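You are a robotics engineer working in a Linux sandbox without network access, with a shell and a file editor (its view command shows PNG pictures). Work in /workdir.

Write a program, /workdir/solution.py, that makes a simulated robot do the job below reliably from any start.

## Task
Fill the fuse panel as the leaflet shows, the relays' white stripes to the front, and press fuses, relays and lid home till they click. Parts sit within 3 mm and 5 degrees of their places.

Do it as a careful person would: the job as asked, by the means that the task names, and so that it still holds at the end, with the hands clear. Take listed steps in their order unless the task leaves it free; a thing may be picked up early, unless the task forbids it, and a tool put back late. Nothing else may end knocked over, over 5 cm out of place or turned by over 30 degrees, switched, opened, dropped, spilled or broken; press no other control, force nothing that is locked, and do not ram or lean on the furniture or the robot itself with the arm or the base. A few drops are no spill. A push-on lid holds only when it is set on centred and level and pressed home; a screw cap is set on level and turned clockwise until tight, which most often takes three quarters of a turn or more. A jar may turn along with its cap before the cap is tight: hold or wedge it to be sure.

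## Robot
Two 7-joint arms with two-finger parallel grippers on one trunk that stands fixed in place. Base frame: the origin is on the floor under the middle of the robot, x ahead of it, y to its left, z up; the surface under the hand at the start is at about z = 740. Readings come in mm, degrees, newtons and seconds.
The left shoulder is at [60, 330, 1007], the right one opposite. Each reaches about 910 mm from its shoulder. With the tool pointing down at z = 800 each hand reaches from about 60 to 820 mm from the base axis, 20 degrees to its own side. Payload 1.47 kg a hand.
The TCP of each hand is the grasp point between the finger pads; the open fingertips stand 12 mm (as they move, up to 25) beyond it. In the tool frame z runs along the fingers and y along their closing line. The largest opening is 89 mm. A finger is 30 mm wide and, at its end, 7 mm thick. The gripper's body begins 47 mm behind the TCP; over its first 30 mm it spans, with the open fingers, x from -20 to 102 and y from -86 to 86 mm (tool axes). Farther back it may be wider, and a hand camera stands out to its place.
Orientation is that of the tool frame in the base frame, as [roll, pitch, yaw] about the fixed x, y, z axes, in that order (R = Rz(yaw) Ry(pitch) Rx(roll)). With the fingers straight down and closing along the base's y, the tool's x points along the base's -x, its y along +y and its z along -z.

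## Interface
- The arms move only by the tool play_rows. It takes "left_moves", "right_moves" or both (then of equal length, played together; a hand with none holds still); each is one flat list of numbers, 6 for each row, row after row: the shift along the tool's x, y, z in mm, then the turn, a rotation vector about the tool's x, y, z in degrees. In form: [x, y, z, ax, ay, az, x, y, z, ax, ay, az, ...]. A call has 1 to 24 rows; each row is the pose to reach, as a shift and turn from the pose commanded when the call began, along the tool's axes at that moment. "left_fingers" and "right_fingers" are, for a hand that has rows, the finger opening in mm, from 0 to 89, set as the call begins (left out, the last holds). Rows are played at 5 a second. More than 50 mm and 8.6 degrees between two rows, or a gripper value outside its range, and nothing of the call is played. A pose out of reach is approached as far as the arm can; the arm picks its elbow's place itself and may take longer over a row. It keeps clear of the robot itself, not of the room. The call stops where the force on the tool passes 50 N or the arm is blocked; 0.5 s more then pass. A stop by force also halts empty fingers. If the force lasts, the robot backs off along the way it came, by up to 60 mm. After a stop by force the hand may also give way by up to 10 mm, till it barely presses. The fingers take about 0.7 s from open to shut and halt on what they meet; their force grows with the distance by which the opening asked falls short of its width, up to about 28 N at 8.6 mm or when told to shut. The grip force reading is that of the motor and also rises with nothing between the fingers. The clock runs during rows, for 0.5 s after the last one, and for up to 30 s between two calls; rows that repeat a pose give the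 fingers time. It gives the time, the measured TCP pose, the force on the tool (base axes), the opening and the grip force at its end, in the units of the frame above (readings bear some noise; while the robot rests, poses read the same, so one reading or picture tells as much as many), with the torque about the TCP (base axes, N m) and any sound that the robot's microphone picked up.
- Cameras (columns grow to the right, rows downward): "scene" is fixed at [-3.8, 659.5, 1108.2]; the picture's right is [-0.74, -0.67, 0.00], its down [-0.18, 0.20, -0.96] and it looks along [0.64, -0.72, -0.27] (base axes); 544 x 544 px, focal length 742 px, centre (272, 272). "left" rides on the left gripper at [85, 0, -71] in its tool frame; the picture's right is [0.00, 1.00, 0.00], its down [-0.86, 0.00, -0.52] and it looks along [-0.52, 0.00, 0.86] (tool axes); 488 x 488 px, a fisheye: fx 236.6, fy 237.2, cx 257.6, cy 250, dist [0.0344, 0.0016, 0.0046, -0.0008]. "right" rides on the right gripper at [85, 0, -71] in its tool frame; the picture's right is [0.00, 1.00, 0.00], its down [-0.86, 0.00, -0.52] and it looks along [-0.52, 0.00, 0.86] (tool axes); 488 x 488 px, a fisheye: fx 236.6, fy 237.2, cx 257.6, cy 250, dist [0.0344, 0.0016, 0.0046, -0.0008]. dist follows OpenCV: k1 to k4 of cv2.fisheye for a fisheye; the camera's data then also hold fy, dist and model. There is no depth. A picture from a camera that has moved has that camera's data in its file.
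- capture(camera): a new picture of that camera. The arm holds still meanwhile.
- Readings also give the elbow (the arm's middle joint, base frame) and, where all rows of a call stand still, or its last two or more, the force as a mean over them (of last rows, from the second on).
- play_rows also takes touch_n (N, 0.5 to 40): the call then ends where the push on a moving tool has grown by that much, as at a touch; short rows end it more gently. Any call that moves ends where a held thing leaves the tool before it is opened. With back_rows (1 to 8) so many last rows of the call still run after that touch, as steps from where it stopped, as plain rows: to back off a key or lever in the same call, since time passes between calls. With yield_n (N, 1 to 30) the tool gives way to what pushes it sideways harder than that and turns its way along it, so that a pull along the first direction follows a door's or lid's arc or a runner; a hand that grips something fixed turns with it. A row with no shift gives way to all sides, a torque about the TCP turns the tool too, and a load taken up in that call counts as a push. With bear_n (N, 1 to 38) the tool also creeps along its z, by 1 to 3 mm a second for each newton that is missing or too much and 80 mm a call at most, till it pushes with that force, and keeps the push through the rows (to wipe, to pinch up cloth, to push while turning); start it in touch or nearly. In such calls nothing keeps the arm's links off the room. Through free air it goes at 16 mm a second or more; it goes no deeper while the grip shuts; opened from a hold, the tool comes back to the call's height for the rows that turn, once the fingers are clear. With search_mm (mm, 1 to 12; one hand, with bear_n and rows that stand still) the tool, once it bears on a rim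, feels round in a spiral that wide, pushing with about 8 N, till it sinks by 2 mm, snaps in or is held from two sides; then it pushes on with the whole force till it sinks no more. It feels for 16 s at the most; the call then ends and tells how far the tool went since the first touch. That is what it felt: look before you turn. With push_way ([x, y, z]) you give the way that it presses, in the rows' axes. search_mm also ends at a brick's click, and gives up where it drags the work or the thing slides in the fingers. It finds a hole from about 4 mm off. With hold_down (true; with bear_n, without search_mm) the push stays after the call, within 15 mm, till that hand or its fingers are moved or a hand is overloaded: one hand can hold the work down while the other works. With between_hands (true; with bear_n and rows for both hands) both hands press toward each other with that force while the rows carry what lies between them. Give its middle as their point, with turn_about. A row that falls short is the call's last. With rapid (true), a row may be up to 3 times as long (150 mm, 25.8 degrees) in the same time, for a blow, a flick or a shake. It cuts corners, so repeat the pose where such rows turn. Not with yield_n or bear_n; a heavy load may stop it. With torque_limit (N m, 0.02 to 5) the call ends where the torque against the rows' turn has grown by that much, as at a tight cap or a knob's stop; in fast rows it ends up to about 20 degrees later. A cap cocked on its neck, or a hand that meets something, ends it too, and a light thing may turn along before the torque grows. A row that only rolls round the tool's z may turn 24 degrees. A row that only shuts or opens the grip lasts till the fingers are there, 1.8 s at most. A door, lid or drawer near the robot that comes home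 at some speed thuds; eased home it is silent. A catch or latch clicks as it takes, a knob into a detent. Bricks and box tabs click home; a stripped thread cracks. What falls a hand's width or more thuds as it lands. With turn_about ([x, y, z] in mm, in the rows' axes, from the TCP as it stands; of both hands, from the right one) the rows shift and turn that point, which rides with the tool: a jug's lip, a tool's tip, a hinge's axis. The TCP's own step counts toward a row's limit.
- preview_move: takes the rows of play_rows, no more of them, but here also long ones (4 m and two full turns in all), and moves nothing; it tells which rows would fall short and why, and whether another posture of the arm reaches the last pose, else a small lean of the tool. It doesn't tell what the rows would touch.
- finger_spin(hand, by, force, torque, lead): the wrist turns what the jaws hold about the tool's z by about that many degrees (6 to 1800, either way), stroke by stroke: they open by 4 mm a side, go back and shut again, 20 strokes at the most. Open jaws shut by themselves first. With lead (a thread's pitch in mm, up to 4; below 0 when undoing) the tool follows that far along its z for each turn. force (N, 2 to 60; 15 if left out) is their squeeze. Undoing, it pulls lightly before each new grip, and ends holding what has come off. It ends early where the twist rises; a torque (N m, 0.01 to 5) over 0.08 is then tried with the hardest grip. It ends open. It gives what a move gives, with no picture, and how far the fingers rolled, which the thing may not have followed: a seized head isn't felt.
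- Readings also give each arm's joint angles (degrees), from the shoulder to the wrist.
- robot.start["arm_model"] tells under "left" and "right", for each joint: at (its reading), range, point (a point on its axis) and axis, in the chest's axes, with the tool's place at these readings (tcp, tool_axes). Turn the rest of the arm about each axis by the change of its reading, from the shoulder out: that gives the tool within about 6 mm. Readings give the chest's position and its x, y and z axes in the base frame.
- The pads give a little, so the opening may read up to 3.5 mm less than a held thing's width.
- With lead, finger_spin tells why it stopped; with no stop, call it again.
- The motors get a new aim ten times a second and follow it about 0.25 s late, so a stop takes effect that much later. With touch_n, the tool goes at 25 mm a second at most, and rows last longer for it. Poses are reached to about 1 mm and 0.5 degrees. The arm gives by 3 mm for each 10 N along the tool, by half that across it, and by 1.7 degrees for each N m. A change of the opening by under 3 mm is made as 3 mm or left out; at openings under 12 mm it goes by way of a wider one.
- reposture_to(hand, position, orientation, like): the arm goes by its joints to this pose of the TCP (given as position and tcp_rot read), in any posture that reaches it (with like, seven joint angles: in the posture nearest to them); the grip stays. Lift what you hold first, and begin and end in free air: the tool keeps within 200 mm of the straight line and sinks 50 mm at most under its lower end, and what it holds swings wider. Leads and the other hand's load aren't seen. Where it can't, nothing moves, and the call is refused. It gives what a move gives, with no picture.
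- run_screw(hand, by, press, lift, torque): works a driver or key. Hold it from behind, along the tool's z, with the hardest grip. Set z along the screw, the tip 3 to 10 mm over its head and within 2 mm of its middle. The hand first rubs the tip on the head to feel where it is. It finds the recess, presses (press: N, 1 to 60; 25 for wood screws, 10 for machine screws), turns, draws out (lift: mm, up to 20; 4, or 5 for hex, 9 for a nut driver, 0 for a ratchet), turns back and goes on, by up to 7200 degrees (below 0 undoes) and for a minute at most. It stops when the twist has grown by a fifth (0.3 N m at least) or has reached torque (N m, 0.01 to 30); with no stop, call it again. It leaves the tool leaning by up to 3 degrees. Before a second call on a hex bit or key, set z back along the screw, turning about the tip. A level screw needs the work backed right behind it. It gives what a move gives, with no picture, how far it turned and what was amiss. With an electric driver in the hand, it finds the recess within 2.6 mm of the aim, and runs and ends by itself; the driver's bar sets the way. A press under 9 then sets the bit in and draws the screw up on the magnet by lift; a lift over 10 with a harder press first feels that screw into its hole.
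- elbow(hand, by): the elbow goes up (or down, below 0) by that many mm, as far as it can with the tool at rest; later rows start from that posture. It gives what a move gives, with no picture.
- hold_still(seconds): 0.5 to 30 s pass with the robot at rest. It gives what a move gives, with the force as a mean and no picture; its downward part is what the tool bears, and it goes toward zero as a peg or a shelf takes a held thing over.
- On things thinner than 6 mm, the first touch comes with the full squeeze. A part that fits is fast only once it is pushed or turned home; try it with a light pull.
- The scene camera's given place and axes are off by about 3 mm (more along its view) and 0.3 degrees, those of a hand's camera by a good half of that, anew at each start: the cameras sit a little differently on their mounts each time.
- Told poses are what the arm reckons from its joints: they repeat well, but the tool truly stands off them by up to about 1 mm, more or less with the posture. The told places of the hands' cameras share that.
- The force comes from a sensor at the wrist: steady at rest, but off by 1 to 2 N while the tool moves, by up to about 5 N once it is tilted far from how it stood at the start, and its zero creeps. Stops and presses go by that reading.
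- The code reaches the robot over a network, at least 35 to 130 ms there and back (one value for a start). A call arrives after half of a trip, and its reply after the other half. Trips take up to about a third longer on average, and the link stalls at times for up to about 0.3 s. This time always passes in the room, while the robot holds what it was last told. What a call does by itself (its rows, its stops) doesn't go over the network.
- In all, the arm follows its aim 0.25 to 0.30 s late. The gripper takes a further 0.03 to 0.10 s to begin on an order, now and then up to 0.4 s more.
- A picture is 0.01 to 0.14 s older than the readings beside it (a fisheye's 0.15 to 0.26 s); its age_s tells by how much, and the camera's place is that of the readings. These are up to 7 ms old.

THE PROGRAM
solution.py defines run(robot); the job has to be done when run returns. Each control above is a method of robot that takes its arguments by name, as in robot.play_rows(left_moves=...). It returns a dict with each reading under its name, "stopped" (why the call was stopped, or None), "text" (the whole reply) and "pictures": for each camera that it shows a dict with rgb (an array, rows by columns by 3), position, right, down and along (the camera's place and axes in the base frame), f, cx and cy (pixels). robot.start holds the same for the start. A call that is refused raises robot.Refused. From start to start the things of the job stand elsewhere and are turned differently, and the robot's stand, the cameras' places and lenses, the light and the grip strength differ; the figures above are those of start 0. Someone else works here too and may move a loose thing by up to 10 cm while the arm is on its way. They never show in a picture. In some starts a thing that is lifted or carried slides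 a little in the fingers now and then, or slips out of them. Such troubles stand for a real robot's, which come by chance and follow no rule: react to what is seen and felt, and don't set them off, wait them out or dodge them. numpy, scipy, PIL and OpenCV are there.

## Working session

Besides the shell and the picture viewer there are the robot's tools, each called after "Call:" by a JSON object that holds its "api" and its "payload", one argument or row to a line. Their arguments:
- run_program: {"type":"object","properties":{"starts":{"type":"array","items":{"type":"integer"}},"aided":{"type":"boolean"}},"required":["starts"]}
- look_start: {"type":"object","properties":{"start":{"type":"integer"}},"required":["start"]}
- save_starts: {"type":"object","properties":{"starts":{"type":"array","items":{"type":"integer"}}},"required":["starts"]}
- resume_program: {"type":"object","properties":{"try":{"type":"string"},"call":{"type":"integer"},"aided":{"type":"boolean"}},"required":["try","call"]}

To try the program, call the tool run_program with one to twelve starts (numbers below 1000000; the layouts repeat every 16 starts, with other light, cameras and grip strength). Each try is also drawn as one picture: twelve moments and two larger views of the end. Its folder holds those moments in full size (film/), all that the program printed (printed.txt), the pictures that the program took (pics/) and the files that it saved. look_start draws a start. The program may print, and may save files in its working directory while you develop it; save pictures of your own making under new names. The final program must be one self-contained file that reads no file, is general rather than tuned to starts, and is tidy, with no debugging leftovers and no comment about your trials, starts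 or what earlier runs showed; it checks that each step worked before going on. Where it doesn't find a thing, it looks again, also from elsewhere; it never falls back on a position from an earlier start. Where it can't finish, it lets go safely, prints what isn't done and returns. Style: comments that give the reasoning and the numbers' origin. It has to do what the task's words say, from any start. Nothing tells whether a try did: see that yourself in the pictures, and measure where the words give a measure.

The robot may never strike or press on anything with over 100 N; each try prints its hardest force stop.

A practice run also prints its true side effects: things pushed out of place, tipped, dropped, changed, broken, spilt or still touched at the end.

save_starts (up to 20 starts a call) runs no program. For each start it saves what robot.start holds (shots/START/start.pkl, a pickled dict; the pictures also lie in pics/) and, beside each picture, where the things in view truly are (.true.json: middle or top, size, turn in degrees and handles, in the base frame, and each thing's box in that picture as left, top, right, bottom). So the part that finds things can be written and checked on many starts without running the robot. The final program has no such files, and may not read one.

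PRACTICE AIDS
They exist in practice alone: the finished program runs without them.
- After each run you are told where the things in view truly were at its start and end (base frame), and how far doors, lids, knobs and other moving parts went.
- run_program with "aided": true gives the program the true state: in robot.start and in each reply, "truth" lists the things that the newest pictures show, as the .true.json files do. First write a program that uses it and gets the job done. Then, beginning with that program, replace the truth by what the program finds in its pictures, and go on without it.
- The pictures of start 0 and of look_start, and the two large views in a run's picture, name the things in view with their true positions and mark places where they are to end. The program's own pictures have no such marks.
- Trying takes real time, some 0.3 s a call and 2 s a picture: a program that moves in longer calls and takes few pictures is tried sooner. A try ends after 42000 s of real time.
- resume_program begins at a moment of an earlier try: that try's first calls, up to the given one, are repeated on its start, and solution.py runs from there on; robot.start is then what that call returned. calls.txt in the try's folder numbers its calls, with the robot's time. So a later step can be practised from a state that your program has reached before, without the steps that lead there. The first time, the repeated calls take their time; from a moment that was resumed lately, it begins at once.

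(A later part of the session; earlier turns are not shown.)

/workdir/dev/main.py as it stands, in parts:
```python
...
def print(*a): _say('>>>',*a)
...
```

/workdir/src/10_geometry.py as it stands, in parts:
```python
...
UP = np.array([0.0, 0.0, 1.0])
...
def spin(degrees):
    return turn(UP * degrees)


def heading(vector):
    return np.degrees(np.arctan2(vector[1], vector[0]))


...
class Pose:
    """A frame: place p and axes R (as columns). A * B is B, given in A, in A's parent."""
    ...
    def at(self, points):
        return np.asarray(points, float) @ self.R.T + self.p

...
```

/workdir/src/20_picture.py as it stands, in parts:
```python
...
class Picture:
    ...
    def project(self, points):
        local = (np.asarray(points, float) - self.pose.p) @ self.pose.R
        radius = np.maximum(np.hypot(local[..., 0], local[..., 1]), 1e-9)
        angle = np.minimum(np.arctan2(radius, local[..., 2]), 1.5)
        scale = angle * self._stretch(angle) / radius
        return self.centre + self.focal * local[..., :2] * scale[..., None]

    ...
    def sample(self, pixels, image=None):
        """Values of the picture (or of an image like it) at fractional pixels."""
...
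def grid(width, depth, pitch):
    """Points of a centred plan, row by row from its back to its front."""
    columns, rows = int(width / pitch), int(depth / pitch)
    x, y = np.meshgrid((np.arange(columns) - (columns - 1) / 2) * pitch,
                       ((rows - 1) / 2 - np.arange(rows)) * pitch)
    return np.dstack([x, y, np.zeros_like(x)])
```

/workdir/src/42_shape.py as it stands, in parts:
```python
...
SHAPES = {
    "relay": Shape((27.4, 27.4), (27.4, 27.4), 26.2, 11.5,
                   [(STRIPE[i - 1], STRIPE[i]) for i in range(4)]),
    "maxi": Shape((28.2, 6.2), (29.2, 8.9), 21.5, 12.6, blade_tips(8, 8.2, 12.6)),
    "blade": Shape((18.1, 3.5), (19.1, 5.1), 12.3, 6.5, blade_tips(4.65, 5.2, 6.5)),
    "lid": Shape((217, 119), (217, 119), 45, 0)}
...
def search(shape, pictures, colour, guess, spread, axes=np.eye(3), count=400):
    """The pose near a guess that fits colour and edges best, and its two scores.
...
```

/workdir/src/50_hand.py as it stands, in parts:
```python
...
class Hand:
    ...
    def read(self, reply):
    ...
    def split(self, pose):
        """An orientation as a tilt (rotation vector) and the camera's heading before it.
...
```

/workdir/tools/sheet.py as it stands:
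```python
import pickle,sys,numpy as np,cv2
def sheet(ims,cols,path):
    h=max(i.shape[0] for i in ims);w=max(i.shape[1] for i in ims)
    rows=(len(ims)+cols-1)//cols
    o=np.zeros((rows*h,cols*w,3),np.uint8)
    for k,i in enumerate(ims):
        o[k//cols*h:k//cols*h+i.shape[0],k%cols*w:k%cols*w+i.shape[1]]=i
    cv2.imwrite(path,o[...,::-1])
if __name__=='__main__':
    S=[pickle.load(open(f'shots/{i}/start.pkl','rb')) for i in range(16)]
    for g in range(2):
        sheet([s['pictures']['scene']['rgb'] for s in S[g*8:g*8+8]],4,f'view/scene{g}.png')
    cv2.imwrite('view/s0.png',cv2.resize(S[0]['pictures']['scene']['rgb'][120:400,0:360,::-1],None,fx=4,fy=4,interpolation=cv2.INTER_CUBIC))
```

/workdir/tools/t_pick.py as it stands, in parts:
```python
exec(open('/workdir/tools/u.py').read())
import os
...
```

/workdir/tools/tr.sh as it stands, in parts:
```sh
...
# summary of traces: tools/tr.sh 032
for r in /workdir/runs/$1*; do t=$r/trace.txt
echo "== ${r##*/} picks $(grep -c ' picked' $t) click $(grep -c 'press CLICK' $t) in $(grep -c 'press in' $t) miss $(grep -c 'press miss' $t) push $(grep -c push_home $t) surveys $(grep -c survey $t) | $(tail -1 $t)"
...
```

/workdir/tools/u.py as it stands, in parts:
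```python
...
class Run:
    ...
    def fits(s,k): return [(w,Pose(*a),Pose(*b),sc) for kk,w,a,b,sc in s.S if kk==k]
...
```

```bash
cd /workdir && cat > /tmp/sh2.py <<'EOF'
exec(open('/workdir/tools/u.py').read())
import re
rows={'grey':[], 'black':[]}
sh=SHAPES['relay']
for n in sys.argv[1:]:
    R=Run(n); step=None
    for l in open(R.dir+'/trace.txt'):
        if '=====' in l: step=l.split()[3:5]
        m=re.search(r'examine \[([\d, ]+)\].*sure ([\d.]+)',l)
        if not m or step[0]!='relay': continue
        ks=[int(k) for k in m.group(1).split(',')]; F=[f for f in R.fits(ks[-1]) if f[0]=='refine']
        pose=F[0][2]; P=[R[k] for k in ks]; mid=pose.at(sh.middle)
        T=[t for t in P[0].e['truth'] or [] if step[0] in t['name'] and np.linalg.norm((np.array(t['centre'])-mid)[:2])<12]
        if not T: continue
        col=T[0]['name'].split()[0]
        if col not in rows: continue
        top=Pose(mid+UP*13.4,spin(pose.yaw if abs(pose.R[2,0])<.5 else heading(pose.R[:,1]))).at(grid(22,22,2))
        out=[np.percentile(p.sample(p.project(top),p.colours)[...,2],15) for p in P]
        rows[col].append((n[4:].replace('start',''),ks[0],out,T[0].get('tilt')))
for c in rows: print(c,' | '.join('%s#%d%s %s'%(a,k,'L' if t>30 else '',' '.join('%.2f'%v for v in o)) for a,k,o,t in rows[c]))
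EOF
python3 /tmp/sh2.py $(ls runs/03[2-5]*/P.pkl | cut -d/ -f2)
```

```text
grey 0#15 0.19 0.15 0.07 | 3#15 0.16 0.22 0.05 | 3#18 0.16 0.20 0.03 | 3#37 0.14 0.23 0.04 | 5#15 0.19 0.24 0.11 | 9#12L 0.12 0.06 0.07 | 9#18L 0.11 0.02 0.04 | 9#24 0.18 0.12 0.10 | 1#12 0.15 0.12 0.04 | 2#18 0.14 0.15 0.09 | 6#15 0.15 0.22 0.07 | 7#12 -0.05 -0.02 0.08 | 8#12 0.19 0.13 0.09 | 10#12L 0.14 0.21 0.06 | 10#18L 0.14 0.19 0.04 | 10#24L 0.14 0.23 0.07 | 10#33L 0.14 0.23 0.06 | 10#39L -0.07 -0.23 -0.28 | 10#46L 0.14 0.21 0.07 | 10#52L 0.14 0.22 0.06 | 10#61L 0.14 0.23 0.05 | 10#81L 0.14 0.22 0.06 | 10#89 0.17 0.23 0.09 | 10#98 0.17 0.24 0.09 | 10#118 0.14 0.25 0.08 | 11#20 0.11 0.02 0.10 | 11#26 0.19 0.22 0.09 | 13#12 0.22 0.18 0.06 | 14#17 0.14 0.16 0.03 | 15#12 0.21 0.18 0.02 | 4#12 0.14 0.19 0.04
black 0#12L -0.44 -0.62 -0.77 | 0#21L -0.44 -0.62 -0.78 | 0#27L -0.43 -0.71 -0.80 | 0#33 -0.26 -0.56 -0.54 | 3#12 -0.38 -0.20 -0.58 | 3#21 -0.37 -0.19 -0.62 | 3#40 -0.39 -0.19 -0.67 | 3#46 -0.36 -0.24 -0.63 | 5#12L -0.53 -0.34 -0.82 | 5#21L -0.55 -0.36 -0.84 | 5#27L -0.50 -0.44 -0.79 | 5#33 -0.41 -0.38 -0.73 | 9#30L -0.58 -0.77 -0.84 | 9#36L -0.51 -0.81 -0.83 | 9#43 -0.25 -0.45 -0.52 | 1#18 -0.48 -0.50 -0.60 | 2#12L -0.47 -0.66 -0.74 | 2#24L -0.50 -0.66 -0.76 | 2#30L -0.68 -0.61 -0.67 | 2#36 -0.40 -0.62 -0.70 | 6#12 -0.27 -0.40 -0.46 | 6#21 -0.29 -0.40 -0.47 | 7#18L -0.55 -0.57 -0.79 | 7#24 -0.35 -0.54 -0.72 | 8#18 -0.39 -0.52 -0.44 | 10#27 -0.40 -0.19 -0.66 | 10#30 -0.42 -0.23 -0.61 | 10#55 -0.44 -0.20 -0.70 | 10#58 -0.41 -0.24 -0.65 | 10#92 -0.40 -0.23 -0.66 | 10#95 -0.44 -0.21 -0.63 | 10#124 -0.40 -0.22 -0.68 | 11#12 -0.31 -0.28 -0.03 | 11#17L -0.44 -0.57 -0.80 | 11#33L -0.44 -0.56 -0.79 | 11#39L -0.46 -0.56 -0.78 | 11#45 -0.25 -0.37 -0.48 | 11#51 -0.29 -0.33 -0.58 | 13#18 -0.44 -0.39 -0.45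 | 13#24 -0.28 -0.36 -0.53 | 14#12 -0.37 -0.34 -0.01 | 14#27L -0.63 -0.67 -0.74 | 14#33L -0.55 -0.48 -0.75 | 14#39 -0.46 -0.36 -0.64 | 14#45 -0.45 -0.23 -0.74 | 15#18 -0.22 -0.41 -0.56 | 4#18 -0.47 -0.34 -0.56
```

```bash
cd /workdir && sed -n '/===== relay grey/,/===== relay black/p' runs/035_start10/trace.txt | cut -c1-150 | grep -v 'sure 0.00'; grep -c 'sure 0.00' runs/035_start10/trace.txt;  sed -n '/===== maxi blue/,/===== blade red/p' runs/035_start4/trace.txt | cut -c1-170; grep -h -B3 'press miss' runs/035_start4/trace.txt | tail -22 | cut -c1-150
```

```text
[49 74s] ===== relay grey -66 30.3
[63 90s] examine [12, 13, 14] 538 -191 (1.2 1.1) sure 1.00 at 535.9 -189.3 754.2 yaw 43 tilt 90 | err -1.1 1.7 0.2 yaw 135.0 tilt 90
[76 110s] picked #17 right lean 5 head -46 (1.7) w 28.1 at 537.3 -190.4 754.0 yaw 43 tilt 90 | err 1.3 -0.4 -28.0 yaw -136.0 tilt 90 q -100 -41 114 12
[83 125s] put down 535 -260 lean 5 head 68 q -117 -16 122 126 25 46 -80
[99 144s] examine [18, 19, 20] 533 -262 (1.4 1.2) sure 0.72 at 532.8 -264.8 753.7 yaw 159 tilt 90 | err -0.2 0.2 -0.3 yaw -111.0 tilt 90
[112 164s] picked #23 right lean 5 head 68 (1.4) w 28.1 at 532.5 -265.8 753.5 yaw 158 tilt 90 | err -0.5 0.2 -28.5 yaw -124.0 tilt 90 q 9 15 -2 129 9 
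[119 176s] put down 535 -190 lean 5 head 76 q 12 11 3 123 6 44 -66
[133 192s] examine [24, 25, 26] 535 -192 (1.3 1.2) sure 0.61 at 533.1 -194.9 753.2 yaw 167 tilt 90 | err 0.1 0.1 -0.8 yaw -103.0 tilt 90
[175 235s] examine [33, 34, 35] 532 -191 (1.3 1.1) sure 0.74 at 532.9 -195.1 752.8 yaw 166 tilt 90 | err -0.1 -0.1 -1.2 yaw -103.0 tilt 90
[188 255s] picked #38 right lean -30 head 76 (2.1) w 28.1 at 533.2 -195.0 753.6 yaw 166 tilt 90 | err 0.2 0.0 -29.4 yaw -142.0 tilt 90 q 26 33 2 101 -
[189 257s] >>> grey relay: it slipped out of the fingers
[189 257s]   lost at 535 -190 842 right stopped in row 6 (right hand): the held thing left the tool; the commanded pose is now the measured one
[205 277s] examine [39, 40, 41] 541 -168 (1.3 1.3) sure 0.76 at 541.4 -162.4 751.9 yaw -13 tilt 90 | err 1.4 6.6 -7.1 yaw 77.0 tilt 180
[223 305s] picked #45 right lean -30 head -102 (1.7 1.7) w 28.1 at 541.5 -161.1 752.5 yaw -11 tilt 90 | err 1.5 7.9 -34.5 yaw 78.0 tilt 180 q 22 19 -1
[230 322s] put down 570 -120 lean 60 head 22 q 94 26 -69 137 164 29 -142
[246 341s] examine [46, 47, 48] 566 -122 (1.4 1.2) sure 0.74 at 563.1 -122.3 753.1 yaw 113 tilt 90 | err -0.9 0.7 -0.9 yaw 23.0 tilt 90
[259 360s] picked #51 right lean 5 head 23 (1.6) w 28.1 at 564.0 -122.4 753.2 yaw 113 tilt 90 | err -0.0 0.6 -28.8 yaw -39.0 tilt 90 q 33 25 -11 115 7
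[261 365s] >>> grey relay: it slipped out of the fingers
[261 365s]   lost at 571 -190 838 right heard: thud; stopped in row 13 (right hand): the held thing left the tool; the commanded pose is now the measu
[278 387s] examine [52, 53, 54] 573 -188 (1.4 1.2) sure 0.67 at 572.9 -192.5 753.3 yaw -161 tilt 90 | err -0.1 -0.5 -0.7 yaw 119.0 tilt 90
[320 430s] examine [61, 62, 63] 572 -189 (1.4 1.4) sure 0.63 at 573.0 -192.2 752.6 yaw -161 tilt 90 | err 0.0 -0.2 -1.4 yaw 119.0 tilt 90
[424 550s] examine [81, 82, 83] 569 -187 (1.4 1.3) sure 0.68 at 572.8 -192.3 753.2 yaw -161 tilt 90 | err -0.2 -0.3 -0.8 yaw 119.0 tilt 90
[446 581s] picked #88 right lean -30 head 109 (2.0) w 28.1 at 573.1 -191.2 753.6 yaw -161 tilt 90 | err 0.1 0.8 -28.4 yaw 70.0 tilt 90 q 24 29 3 110 -
[453 596s] put down 570 -120 lean 60 head 22 q -49 26 68 137 -164 29 143
[468 614s] examine [89, 90, 91] 571 -121 (1.7 1.5) sure 0.68 at 570.1 -120.1 758.1 yaw 22 tilt 0 | err 0.1 0.9 -0.9 yaw 22.0 tilt 0
[510 657s] examine [98, 99, 100] 572 -125 (1.7 1.5) sure 0.69 at 569.9 -120.1 757.9 yaw 22 tilt 0 | err -0.1 0.9 -1.1 yaw 22.0 tilt 0
[613 776s] examine [118, 119, 120] 565 -123 (1.6 1.5) sure 0.76 at 570.0 -120.1 757.4 yaw 22 tilt 0 | err -0.0 0.9 -1.6 yaw 22.0 tilt 0
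[620 790s] picked #121 right lean 16 head 112 (1.7) w 28.1 at 570.7 -120.3 757.5 yaw 23 tilt 0 | err 0.7 0.7 -29.5 yaw 23.0 tilt 0 q -1 30 20 107 9 47
[624 796s] measure #122 (2.4) tip moved 0.3 0.0 0.1 turn 0.1 0.8 -0.1 at 489.9 36.5 834.4 yaw -90 tilt 1 | err -0.1 0.5 -1.6 yaw -90.0 tilt 0
[628 802s]   panel #123 ('0.1 -0.1 -0.1', np.float64(0.03))
[657 826s] press CLICK xy -0.1 -0.4 | 7.5/3 7.0/4 6.8/5 6.3/6 6.1/7 5.5/9 4.3/14 3.6/18 3.0/22 -1.6/22 2.7/24 side 4.3 drift 1.3 true 720 36 784 t0
[660 831s] ===== relay black 0 30.3
17
[384 499s] ===== maxi blue 75 -38.5
[399 519s] examine [48, 49, 50] 762 256 (2.7 1.6) sure 1.00 at 763.4 265.3 763.7 yaw -101 tilt 0 | err -0.6 0.3 -0.3 yaw -99.0 tilt 0
[407 533s] picked #51 left lean 10 head -11 (3.0) w 29.3 at 763.9 265.4 763.5 yaw -99 tilt 0 | err -0.1 0.4 -28.5 yaw -100.0 tilt 0 q 14 50 -14 71 15 50 -13
[409 538s] >>> blue maxi: it slipped out of the fingers
[409 538s]   lost at 540 -103 837 left stopped in row 16 (left hand): the held thing left the tool; the commanded pose is now the measured one
[424 559s] examine [52, 53, 54] 543 -58 (2.4 1.4) sure 1.00 at 549.7 -53.4 743.9 yaw -94 tilt 90 | err -0.3 0.6 -0.1 yaw -93.0 tilt 90
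[438 582s] picked #57 right lean -0 head -4 (2.8) w 29.3 at 550.1 -53.8 743.8 yaw -94 tilt 90 | err 0.1 -0.8 -28.2 yaw -94.0 tilt 90 q 26 27 5 111 -4 42 37
[445 596s] put down 500 -50 lean 0 head 60 q 17 14 15 118 -5 48 -25
[458 610s] examine [58, 59, 60] 500 -50 (2.4 1.3) sure 1.00 at 503.4 -44.1 743.9 yaw -31 tilt 90 | err 0.4 0.9 -0.1 yaw -30.0 tilt 90
[468 635s] picked #61 left lean -0 head -121 (2.8) w 29.3 at 502.9 -44.9 743.8 yaw -30 tilt 90 | err -0.1 0.1 -29.2 yaw -30.0 tilt 90 q 66 38 -27 99 22 49 -91
[478 652s] measure #62 (2.8) tip moved 2.2 -0.3 4.4 turn -0.1 10.4 0.0 at 540.8 -103.5 817.7 yaw -90 tilt 10 | err -1.2 0.5 -4.3 yaw 90.0 tilt 7
[482 657s]   panel #63 ('0.1 -0.0 0.3', np.float64(0.07))
[496 669s] press miss xy 0.1 -0.2 | 7.9/3 7.9/5 7.9/7 7.9/10 7.9/2 7.9/10 side 1.1 drift 0.3 true 653 -106 793 t3
[521 693s] press CLICK xy 0.8 -0.3 | 9.5/2 9.0/5 8.2/6 8.0/7 7.5/9 5.3/10 4.4/14 3.7/19 2.9/24 2.9/24 side 3.7 drift 1.1 true 651 -105 781 t2
[523 696s] ===== blade red -83 -11.5
[468 635s] picked #61 left lean -0 head -121 (2.8) w 29.3 at 502.9 -44.9 743.8 yaw -30 tilt 90 | err -0.1 0.1 -29.2 yaw -30.0 tilt 90 q 66 38 -27 99 2
[478 652s] measure #62 (2.8) tip moved 2.2 -0.3 4.4 turn -0.1 10.4 0.0 at 540.8 -103.5 817.7 yaw -90 tilt 10 | err -1.2 0.5 -4.3 yaw 90.0 tilt 7
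[482 657s]   panel #63 ('0.1 -0.0 0.3', np.float64(0.07))
[496 669s] press miss xy 0.1 -0.2 | 7.9/3 7.9/5 7.9/7 7.9/10 7.9/2 7.9/10 side 1.1 drift 0.3 true 653 -106 793 t3
--
[614 804s] picked #76 left lean 10 head 32 (2.6) w 19.2 at 563.5 137.4 757.7 yaw -58 tilt 0 | err 1.5 0.4 -26.3 yaw -58.0 tilt 0 q 79 41 -61 115 41 44
[618 809s] measure #77 (2.5) tip moved 0.4 -0.0 0.1 turn 0.0 0.0 -0.0 at 540.5 19.5 833.1 yaw -90 tilt 0 | err 1.5 0.5 1.1 yaw -90.0 tilt 0
[622 814s]   panel #78 ('-0.1 0.0 -0.2', np.float64(-0.04))
[634 825s] press miss xy 0.1 0.0 | 8.4/3 8.4/4 8.4/6 8.4/8 8.3/9 8.3/9 side 2.0 drift 0.2 true 679 19 785 t14
[646 836s] press miss xy 0.2 -0.2 | 6.2/4 6.2/4 6.2/6 6.2/9 6.2/11 6.2/11 side 1.7 drift 1.3 true 679 20 786 t14
[657 846s] press miss xy 0.5 0.1 | 6.0/5 6.0/7 6.0/8 6.0/10 6.0/2 6.0/10 side 1.8 drift 0.2 true 681 19 785 t14
[668 856s] press miss xy -0.4 0.1 | 6.1/2 6.1/4 6.1/6 6.1/8 6.1/9 6.1/9 side 3.0 drift 0.4 true 678 19 786 t14
[680 867s] press miss xy 0.0 -0.2 | 6.1/3 6.1/4 6.1/6 6.1/8 6.1/10 6.1/10 side 2.3 drift 0.9 true 679 17 785 t14
[692 878s] press miss xy -0.1 -0.1 | 6.0/3 6.0/6 6.0/7 6.0/8 6.1/10 6.1/10 side 2.8 drift 0.3 true 680 20 785 t14
[703 888s] press miss xy 0.5 0.0 | 6.1/4 6.1/7 6.1/8 6.1/10 6.1/2 6.1/10 side 2.7 drift 0.3 true 682 19 785 t14
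```

```bash
cd /workdir && wc -l src/*.py dev/*.py && cat mk.sh && cat src/10_geometry.py src/20_picture.py
```

```text
    85 src/10_geometry.py
    97 src/20_picture.py
   116 src/30_panel.py
    59 src/40_colour.py
   160 src/42_shape.py
   187 src/44_find.py
    45 src/48_grips.py
   224 src/50_hand.py
   513 src/60_job.py
    57 dev/base.py
    26 dev/cam.py
    10 dev/e1.py
    13 dev/e10.py
    16 dev/e11.py
    56 dev/e12.py
    20 dev/e2.py
    13 dev/e3.py
    18 dev/e4.py
    12 dev/e5.py
    18 dev/e6.py
    18 dev/e7.py
    29 dev/e8.py
    30 dev/e9.py
    28 dev/guard.py
    86 dev/main.py
    56 dev/panel0.py
    11 dev/settle.py
  2003 total
#!/bin/bash
# usage: mk.sh dev/file.py  -> solution.py = src + guard + file
cat src/*.py dev/guard.py "$1" > solution.py
from collections import namedtuple
from itertools import product

import cv2
import numpy as np
from scipy.optimize import least_squares
from scipy.spatial.transform import Rotation

UP = np.array([0.0, 0.0, 1.0])
TABLE_Z = 740.0
CLEAR_Z = 810.0      # the lid's handle and a seated relay, the tallest things, end at 804


class Trouble(Exception):
    """A step did not work out; the message tells what was seen or felt."""


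class NotFound(Trouble):
    """A trouble that another attempt would not mend."""


# ------------------------------------------------------------------ geometry

def turn(vector):
    """Rotation matrix of a rotation vector in degrees."""
    return Rotation.from_rotvec(np.asarray(vector, float), degrees=True).as_matrix()


def turn_vector(matrix):
    return Rotation.from_matrix(matrix).as_rotvec(degrees=True)


def spin(degrees):
    return turn(UP * degrees)


def heading(vector):
    return np.degrees(np.arctan2(vector[1], vector[0]))


def level(degrees):
    """Level unit vector with this heading."""
    return spin(degrees)[:, 0]


def wrap(degrees, period=360.0):
    return (degrees + period / 2) % period - period / 2


def unit(vector):
    return vector / np.maximum(np.linalg.norm(vector, axis=-1, keepdims=True), 1e-9)


class Pose:
    """A frame: place p and axes R (as columns). A * B is B, given in A, in A's parent."""

    def __init__(self, p, R=np.eye(3)):
        self.p, self.R = np.array(p, float), np.array(R, float)

    def __mul__(self, other):
        return Pose(self.at(other.p), self.R @ other.R)

    def at(self, points):
        return np.asarray(points, float) @ self.R.T + self.p

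    def inverse(self):
        return Pose(-self.R.T @ self.p, self.R.T)

    def moved(self, shift, rotation=(0, 0, 0)):
        """Shifted, and turned about its own origin, both along the parent's axes."""
        return Pose(self.p + shift, turn(rotation) @ self.R)

    @property
    def yaw(self):
        return heading(self.R[:, 0])


def tool_axes(towards, lean):
    """Fingers down, leaning to point towards a heading; the camera is on that side."""
    return spin(towards) @ turn([0, -lean, 0]) @ np.diag([1.0, -1.0, -1.0])



def lean_of(axes):
    return np.degrees(np.arctan2(axes[2, 0], -axes[2, 2]))

# ------------------------------------------------------------------ pictures

CAMERA = np.array([85.0, 0.0, -71.0])      # in the tool frame


def finger_length(opening):
    """How far the fingertips stand beyond the TCP: they swing on links 55 mm long."""
    return np.sqrt(55 ** 2 - (opening / 2 - 8.9) ** 2) - 30


class Picture:
    """A hand camera's picture. Its pose has the axes right, down and along."""

    def __init__(self, data, tool, opening, mount):
        self.rgb = data["rgb"].astype(np.float32)
        self.focal = np.array([data["f"], data["fy"]])
        self.centre = np.array([data["cx"], data["cy"]])
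        self.dist = data["dist"]
        self.tool = tool
        axes = np.column_stack([data["right"], data["down"], data["along"]])
        # The camera's told place is a mm off the tool's; only a rigid pair can be calibrated.
        self.told = Pose(tool.at(CAMERA), Rotation.from_matrix(axes).as_matrix())
        self.remount(mount)
        self.colours = self.bare = None          # see relate_to_table

        # Clear is 1 inside the lens's circle, but 0 on the fingers and below their knuckles.
        self.clear = np.zeros(self.rgb.shape[:2], np.float32)
        cv2.circle(self.clear, tuple(map(int, self.centre)), int(1.02 * self.focal[0]), 1, -1)
        self.clear[int(self.centre[1] + .52 * self.focal[1]):] = 0
        for side in (-1, 1):
            for thick, short in ((9, -1), (17, 16), (30, 40)):
                self.hide(tool.at([(x, side * (opening / 2 + y), z)
                                   for x in (-16, 16) for y in (-.6, thick)
                                   for z in (finger_length(opening) - short, -40)]))

    def hide(self, corners):
        """Mark what lies behind a convex thing as telling nothing."""
        pixels = self.project(corners).round().astype(np.int32)
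        cv2.fillConvexPoly(self.clear, cv2.convexHull(pixels), 0)

    def remount(self, mount):
        """Correct the told pose by the mount's error (shift and turn in tool axes)."""
        self.pose = self.told.moved(self.tool.R @ mount[:3], self.tool.R @ mount[3:])

    def _stretch(self, angle):
        k, square = self.dist, angle * angle
        return 1 + square * (k[0] + square * (k[1] + square * (k[2] + square * k[3])))

    def project(self, points):
        local = (np.asarray(points, float) - self.pose.p) @ self.pose.R
        radius = np.maximum(np.hypot(local[..., 0], local[..., 1]), 1e-9)
        angle = np.minimum(np.arctan2(radius, local[..., 2]), 1.5)
        scale = angle * self._stretch(angle) / radius
        return self.centre + self.focal * local[..., :2] * scale[..., None]

    def rays(self, pixels):
        flat = (np.asarray(pixels, float) - self.centre) / self.focal
        angle = bent = np.maximum(np.linalg.norm(flat, axis=-1, keepdims=True), 1e-9)
        for _ in range(6):
            angle = bent / self._stretch(angle)
        local = np.concatenate([flat * np.sin(angle) / bent, np.cos(angle)], -1)
        return local @ self.pose.R.T

    def at_height(self, pixels, z):
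        rays = self.rays(pixels)
        return self.pose.p + rays * (z - self.pose.p[2]) / np.minimum(rays[..., 2:], -1e-3)

    def sample(self, pixels, image=None):
        """Values of the picture (or of an image like it) at fractional pixels."""
        image, how = (self.rgb, cv2.INTER_CUBIC) if image is None else (image, cv2.INTER_LINEAR)
        flat = pixels.reshape(-1, 2).astype(np.float32)
        count = len(flat)
        table = np.vstack([flat, np.zeros((256 - count % 256, 2), np.float32)]).reshape(-1, 256, 2)
        values = cv2.remap(image, table, None, how)
        values = values.reshape((-1,) + image.shape[2:])[:count]
        return values.reshape(pixels.shape[:-1] + image.shape[2:])

    def finger_column(self):
        """The column in which the middle of the shut fingers' ends shows: a dark bar, 12 mm wide."""
        pixels = self.project(self.tool.at([[(15, y, finger_length(0) - short) for short in range(1, 7)]
                                            for y in np.linspace(-9, 9, 91)]))
        slope = np.gradient(self.sample(pixels)[..., 1].mean(1))
        return pixels[[slope[:35].argmin(), 56 + slope[56:].argmax()], :, 0].mean()

    def plan(self, frame, width, depth, pitch, image=None):
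        """The xy plane of a frame as seen from above: x to the right, y up."""
        return self.sample(self.project(frame.at(grid(width, depth, pitch))), image)


def grid(width, depth, pitch):
    """Points of a centred plan, row by row from its back to its front."""
    columns, rows = int(width / pitch), int(depth / pitch)
    x, y = np.meshgrid((np.arange(columns) - (columns - 1) / 2) * pitch,
                       ((rows - 1) / 2 - np.arange(rows)) * pitch)
    return np.dstack([x, y, np.zeros_like(x)])
```

```bash
cd /workdir && cat src/30_panel.py src/40_colour.py
```

```text
# ------------------------------------------------------------------ the panel
# Panel and parts have x to the right, y to the back and z up. The panel's origin is
# the middle of its top. All sizes were measured in rectified close-up pictures.

PANEL_Z = 776.0
LEAFLET_BEHIND = 140.0     # from this far behind the panel's middle, the leaflet leans back

# The leaflet's steps 2 to 5, in its order: kind, colour, and the socket's x and y.
LEAFLET = (
    [("relay", colour, x, 30.3) for colour, x in (("grey", -66), ("black", 0), ("green", 66))]
    + [("maxi", "green", 75, -11.5), ("maxi", "blue", 75, -38.5)]
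    + [("blade", colour, x, y)
       for y, colours in ((-11.5, ("red", "orange", "yellow", "blue")),
                          (-38.5, ("blue", "white", "red", "yellow")))
       for x, colour in zip((-83, -49, -15, 19), colours)])

# The frame printed round a socket: half width, half depth, and the line's thickness.
# It is white round a relay and has the fuse's colour round a fuse.
FRAMES = {"blade": (11.45, 3.9, 2.2), "maxi": (16.65, 5.9, 2.4), "relay": (16.3, 16.2, 1.3)}
INKS = {"red": (200, 50, 45), "orange": (230, 140, 50), "yellow": (235, 205, 50),
        "blue": (55, 100, 190), "green": (50, 160, 70), "white": (235, 235, 235)}
# Mixes of R, G and B in which a frame stands out but the white text beside it doesn't.
INK_MIXES = {"red": (1, -.7, -.3), "orange": (.8, 0, -1), "yellow": (.3, .5, -1),
             "blue": (-.8, 0, 1), "green": (-.8, 1, -.2), "white": (.3, .4, .3)}


def search_panel(picture):
    """Match a drawing of the panel's top against the table; gives a score and a pose."""
    def features(rgb):
        red, green, blue = np.moveaxis(rgb, -1, 0)
        mixed = np.dstack([red - green, .35 * (red + green) - .7 * blue, .1 * (red + green + blue)])
        return cv2.GaussianBlur(mixed, (0, 0), 1)

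    x, y, _ = np.moveaxis(grid(208, 108, .5), -1, 0)
    drawing = np.full(x.shape + (3,), 50, np.float32)
    for kind, colour, sx, sy in LEAFLET:
        width, depth, line = FRAMES[kind]
        on_frame = abs(np.maximum(abs(x - sx) - width, abs(y - sy) - depth)) < line / 2
        drawing[on_frame] = INKS["white" if kind == "relay" else colour]
        if kind != "relay":                      # the caption, as a grey bar
            drawing[(abs(x - sx) < 13) & (abs(y - sy + depth + 5) < 2.2)] = 140
    drawing = features(cv2.resize(drawing, None, fx=.25, fy=.25, interpolation=cv2.INTER_AREA))

    found = []
    for yaw in range(-130, -49, 4):              # its front faces the robot, more or less
        area = Pose([650, -60, PANEL_Z], spin(yaw))
        plan = features(picture.plan(area, 900, 560, 2))
        plan[::2, ::2] += 2                      # else a blank area may match by rounding errors
        match = cv2.matchTemplate(plan, drawing, cv2.TM_CCOEFF_NORMED)
        _, score, _, spot = cv2.minMaxLoc(match)
        shift = (np.array(spot) - (np.array(match.shape[::-1]) - 1) / 2) * [2, -2]
        found.append((score, area * Pose([*shift, 0])))
    return max(found, key=lambda entry: entry[0])


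def frame_pieces():
    """Short pieces of the printed frames: middles, normals, colour mixes, thicknesses."""
    pieces = []
    for kind, colour, x, y in LEAFLET:
        width, depth, line = FRAMES[kind]
        mix = INK_MIXES["white" if kind == "relay" else colour]
        for side in range(4):
            normal, along = level(90 * side), level(90 * side + 90)
            out, half = (depth, width) if side % 2 else (width, depth)
            count = max(1, int(half // 4))
            for offset in 6 * (np.arange(count) - (count - 1) / 2):
                pieces.append(([x, y, 0] + out * normal + offset * along, normal, mix, line))
    return [np.array(column) for column in zip(*pieces)]


def fit_panel(picture, pose):
    """The panel's pose as this picture has it, from a guess good to 4 mm; or None.

    The middle of a printed line is not shifted by blur, so the fit is good to about
    a tenth of a pixel. Hidden pieces show no line and drop out.
    """
    middles, normals, mixes, lines = frame_pieces()
    along, index = np.cross(UP, normals), np.arange(len(middles))
    taps = np.linspace(-2.4, 2.4, 25) / (lines[:, None] / 2)
    ridge = (1 - taps ** 2) * np.exp(-taps ** 2 / 2)
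    ridge = unit(ridge - ridge.mean(1, keepdims=True))
    for reach in (5, 2, 1.2):
        across = np.arange(-reach - 2.4, reach + 2.41, .2)
        points = (middles[:, None, None] + across[:, None, None] * normals[:, None, None]
                  + np.linspace(-2, 2, 5)[:, None] * along[:, None, None])
        profiles = np.einsum("ntsc,nc->nt", picture.sample(picture.project(pose.at(points))), mixes)
        windows = np.lib.stride_tricks.sliding_window_view(profiles / 5, 25, 1)
        response = np.einsum("ntk,nk->nt", windows, ridge)
        best, fraction, peaked = peaks(response)
        strength = response[index, best]
        good = peaked & (strength > 25) & (strength > .7 * 5 * windows[index, best].std(1))
        if good.sum() < 25:
            return None
        seen = (middles + (across[12 + best] + .2 * fraction)[:, None] * normals)[good]
        pixels = picture.project(pose.at(seen))
        way = unit(picture.project(pose.at(seen + along[good])) - pixels)[:, ::-1] * [-1, 1]

        def misfit(change):
            tried = pose.moved(change[:3], change[3:])
            off = ((picture.project(tried.at(middles[good])) - pixels) * way).sum(1)
            return np.append(off, 10 * tried.R[:2, 2])      # the panel lies about level

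        fit = least_squares(misfit, np.zeros(6), loss="cauchy", f_scale=.15 * reach)
        pose = pose.moved(fit.x[:3], fit.x[3:])
    return pose if (abs(fit.fun) < .3).sum() >= 22 else None


def peaks(curves):
    """For each row: its highest index, the fraction beyond it, and whether it is a peak."""
    index = np.arange(len(curves))
    best = np.clip(curves.argmax(1), 1, curves.shape[1] - 2)
    before, top, after = (curves[index, best + step] for step in (-1, 0, 1))
    fraction = np.clip((before - after) / np.minimum(2 * (before + after) - 4 * top, -1e-6), -1, 1)
    return best, fraction, (top >= before) & (top >= after)



# ------------------------------------------------------------------ colours
# Colours are taken as log(R/G), log(B/G) and log(G), less those of the table in the same
# picture. That takes out the light, the camera's cast and its exposure.

NEUTRAL = np.array([-.07, .14])            # where white, grey and black plastic lie
# Hue about the neutral point and its tolerance (degrees); least saturation. The table has
# a saturation of 0.16 and the holders' wood 0.36, both at the hue of orange.
HUES = {"red": (0, 30, .25), "blue": (122, 42, .17), "green": (-147, 38, .2),
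        "yellow": (-90, 13, .45), "orange": (-63, 13, .57)}


def ramp(value, zero, one):
    return np.clip((value - zero) / (one - zero), 0, 1)


def log_colours(rgb):
    red, green, blue = np.moveaxis(np.log(np.maximum(rgb, 0) + 6), -1, 0)
    return np.stack([red - green, blue - green, green], -1)


def relate_to_table(picture, known):
    """Give a picture its colours and its bare table; returns the table's own colour.

    That is the median of what lies in the table's place and is like the known colour, if any.
    """
    colours = log_colours(cv2.GaussianBlur(picture.rgb, (0, 0), .6))
    pixels = picture.project(Pose([580, 0, TABLE_Z], spin(-90)).at(grid(1200, 440, 8)))
    seen = picture.sample(pixels, colours)[picture.sample(pixels, picture.clear) > .99]
    if known is not None:
        seen = seen[(abs(seen - known) < [.06, .08, .6]).all(1)]
    table = np.median(seen, 0) if len(seen) > 50 else known
    picture.colours = (colours - table).astype(np.float32)
    bare = (abs(picture.colours - [0, -.01, 0]) < [.07, .08, .6]).all(-1)
    picture.bare = cv2.medianBlur(bare.astype(np.float32), 3) * picture.clear
    return table


def likeness(picture, colour):
    """For each pixel, from 0 to 1, how like a part of this colour it is; NaN on the gripper."""
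    tint = picture.colours[..., :2] - NEUTRAL
    light = picture.colours[..., 2]
    saturation = np.linalg.norm(tint, axis=-1)
    if colour in HUES:
        hue, tolerance, least = HUES[colour]
        off = abs(wrap(np.degrees(np.arctan2(tint[..., 1], tint[..., 0])) - hue))
        like = (ramp(saturation, least - .08, least + .08)
                * ramp(off, 1.25 * tolerance, .75 * tolerance))
    elif colour == "shaded":     # between the fingers, even white is just a darker table
        like = ramp(light, -.1, -.45)
    else:
        # The table's coolness is -0.21, its shadows' less; a grey side's -0.15, a top's 0.
        coolness, plain = tint[..., 1] - tint[..., 0], ramp(saturation, .32, .22)
        if colour == "white":
            like = plain * ramp(coolness, -.18, -.1) * ramp(light, -.4, -.1)
        else:
            like = plain * np.maximum(ramp(coolness, -.2, -.12), ramp(light, -.7, -1))
    return np.where(picture.clear > .5, like, np.nan).astype(np.float32)
```

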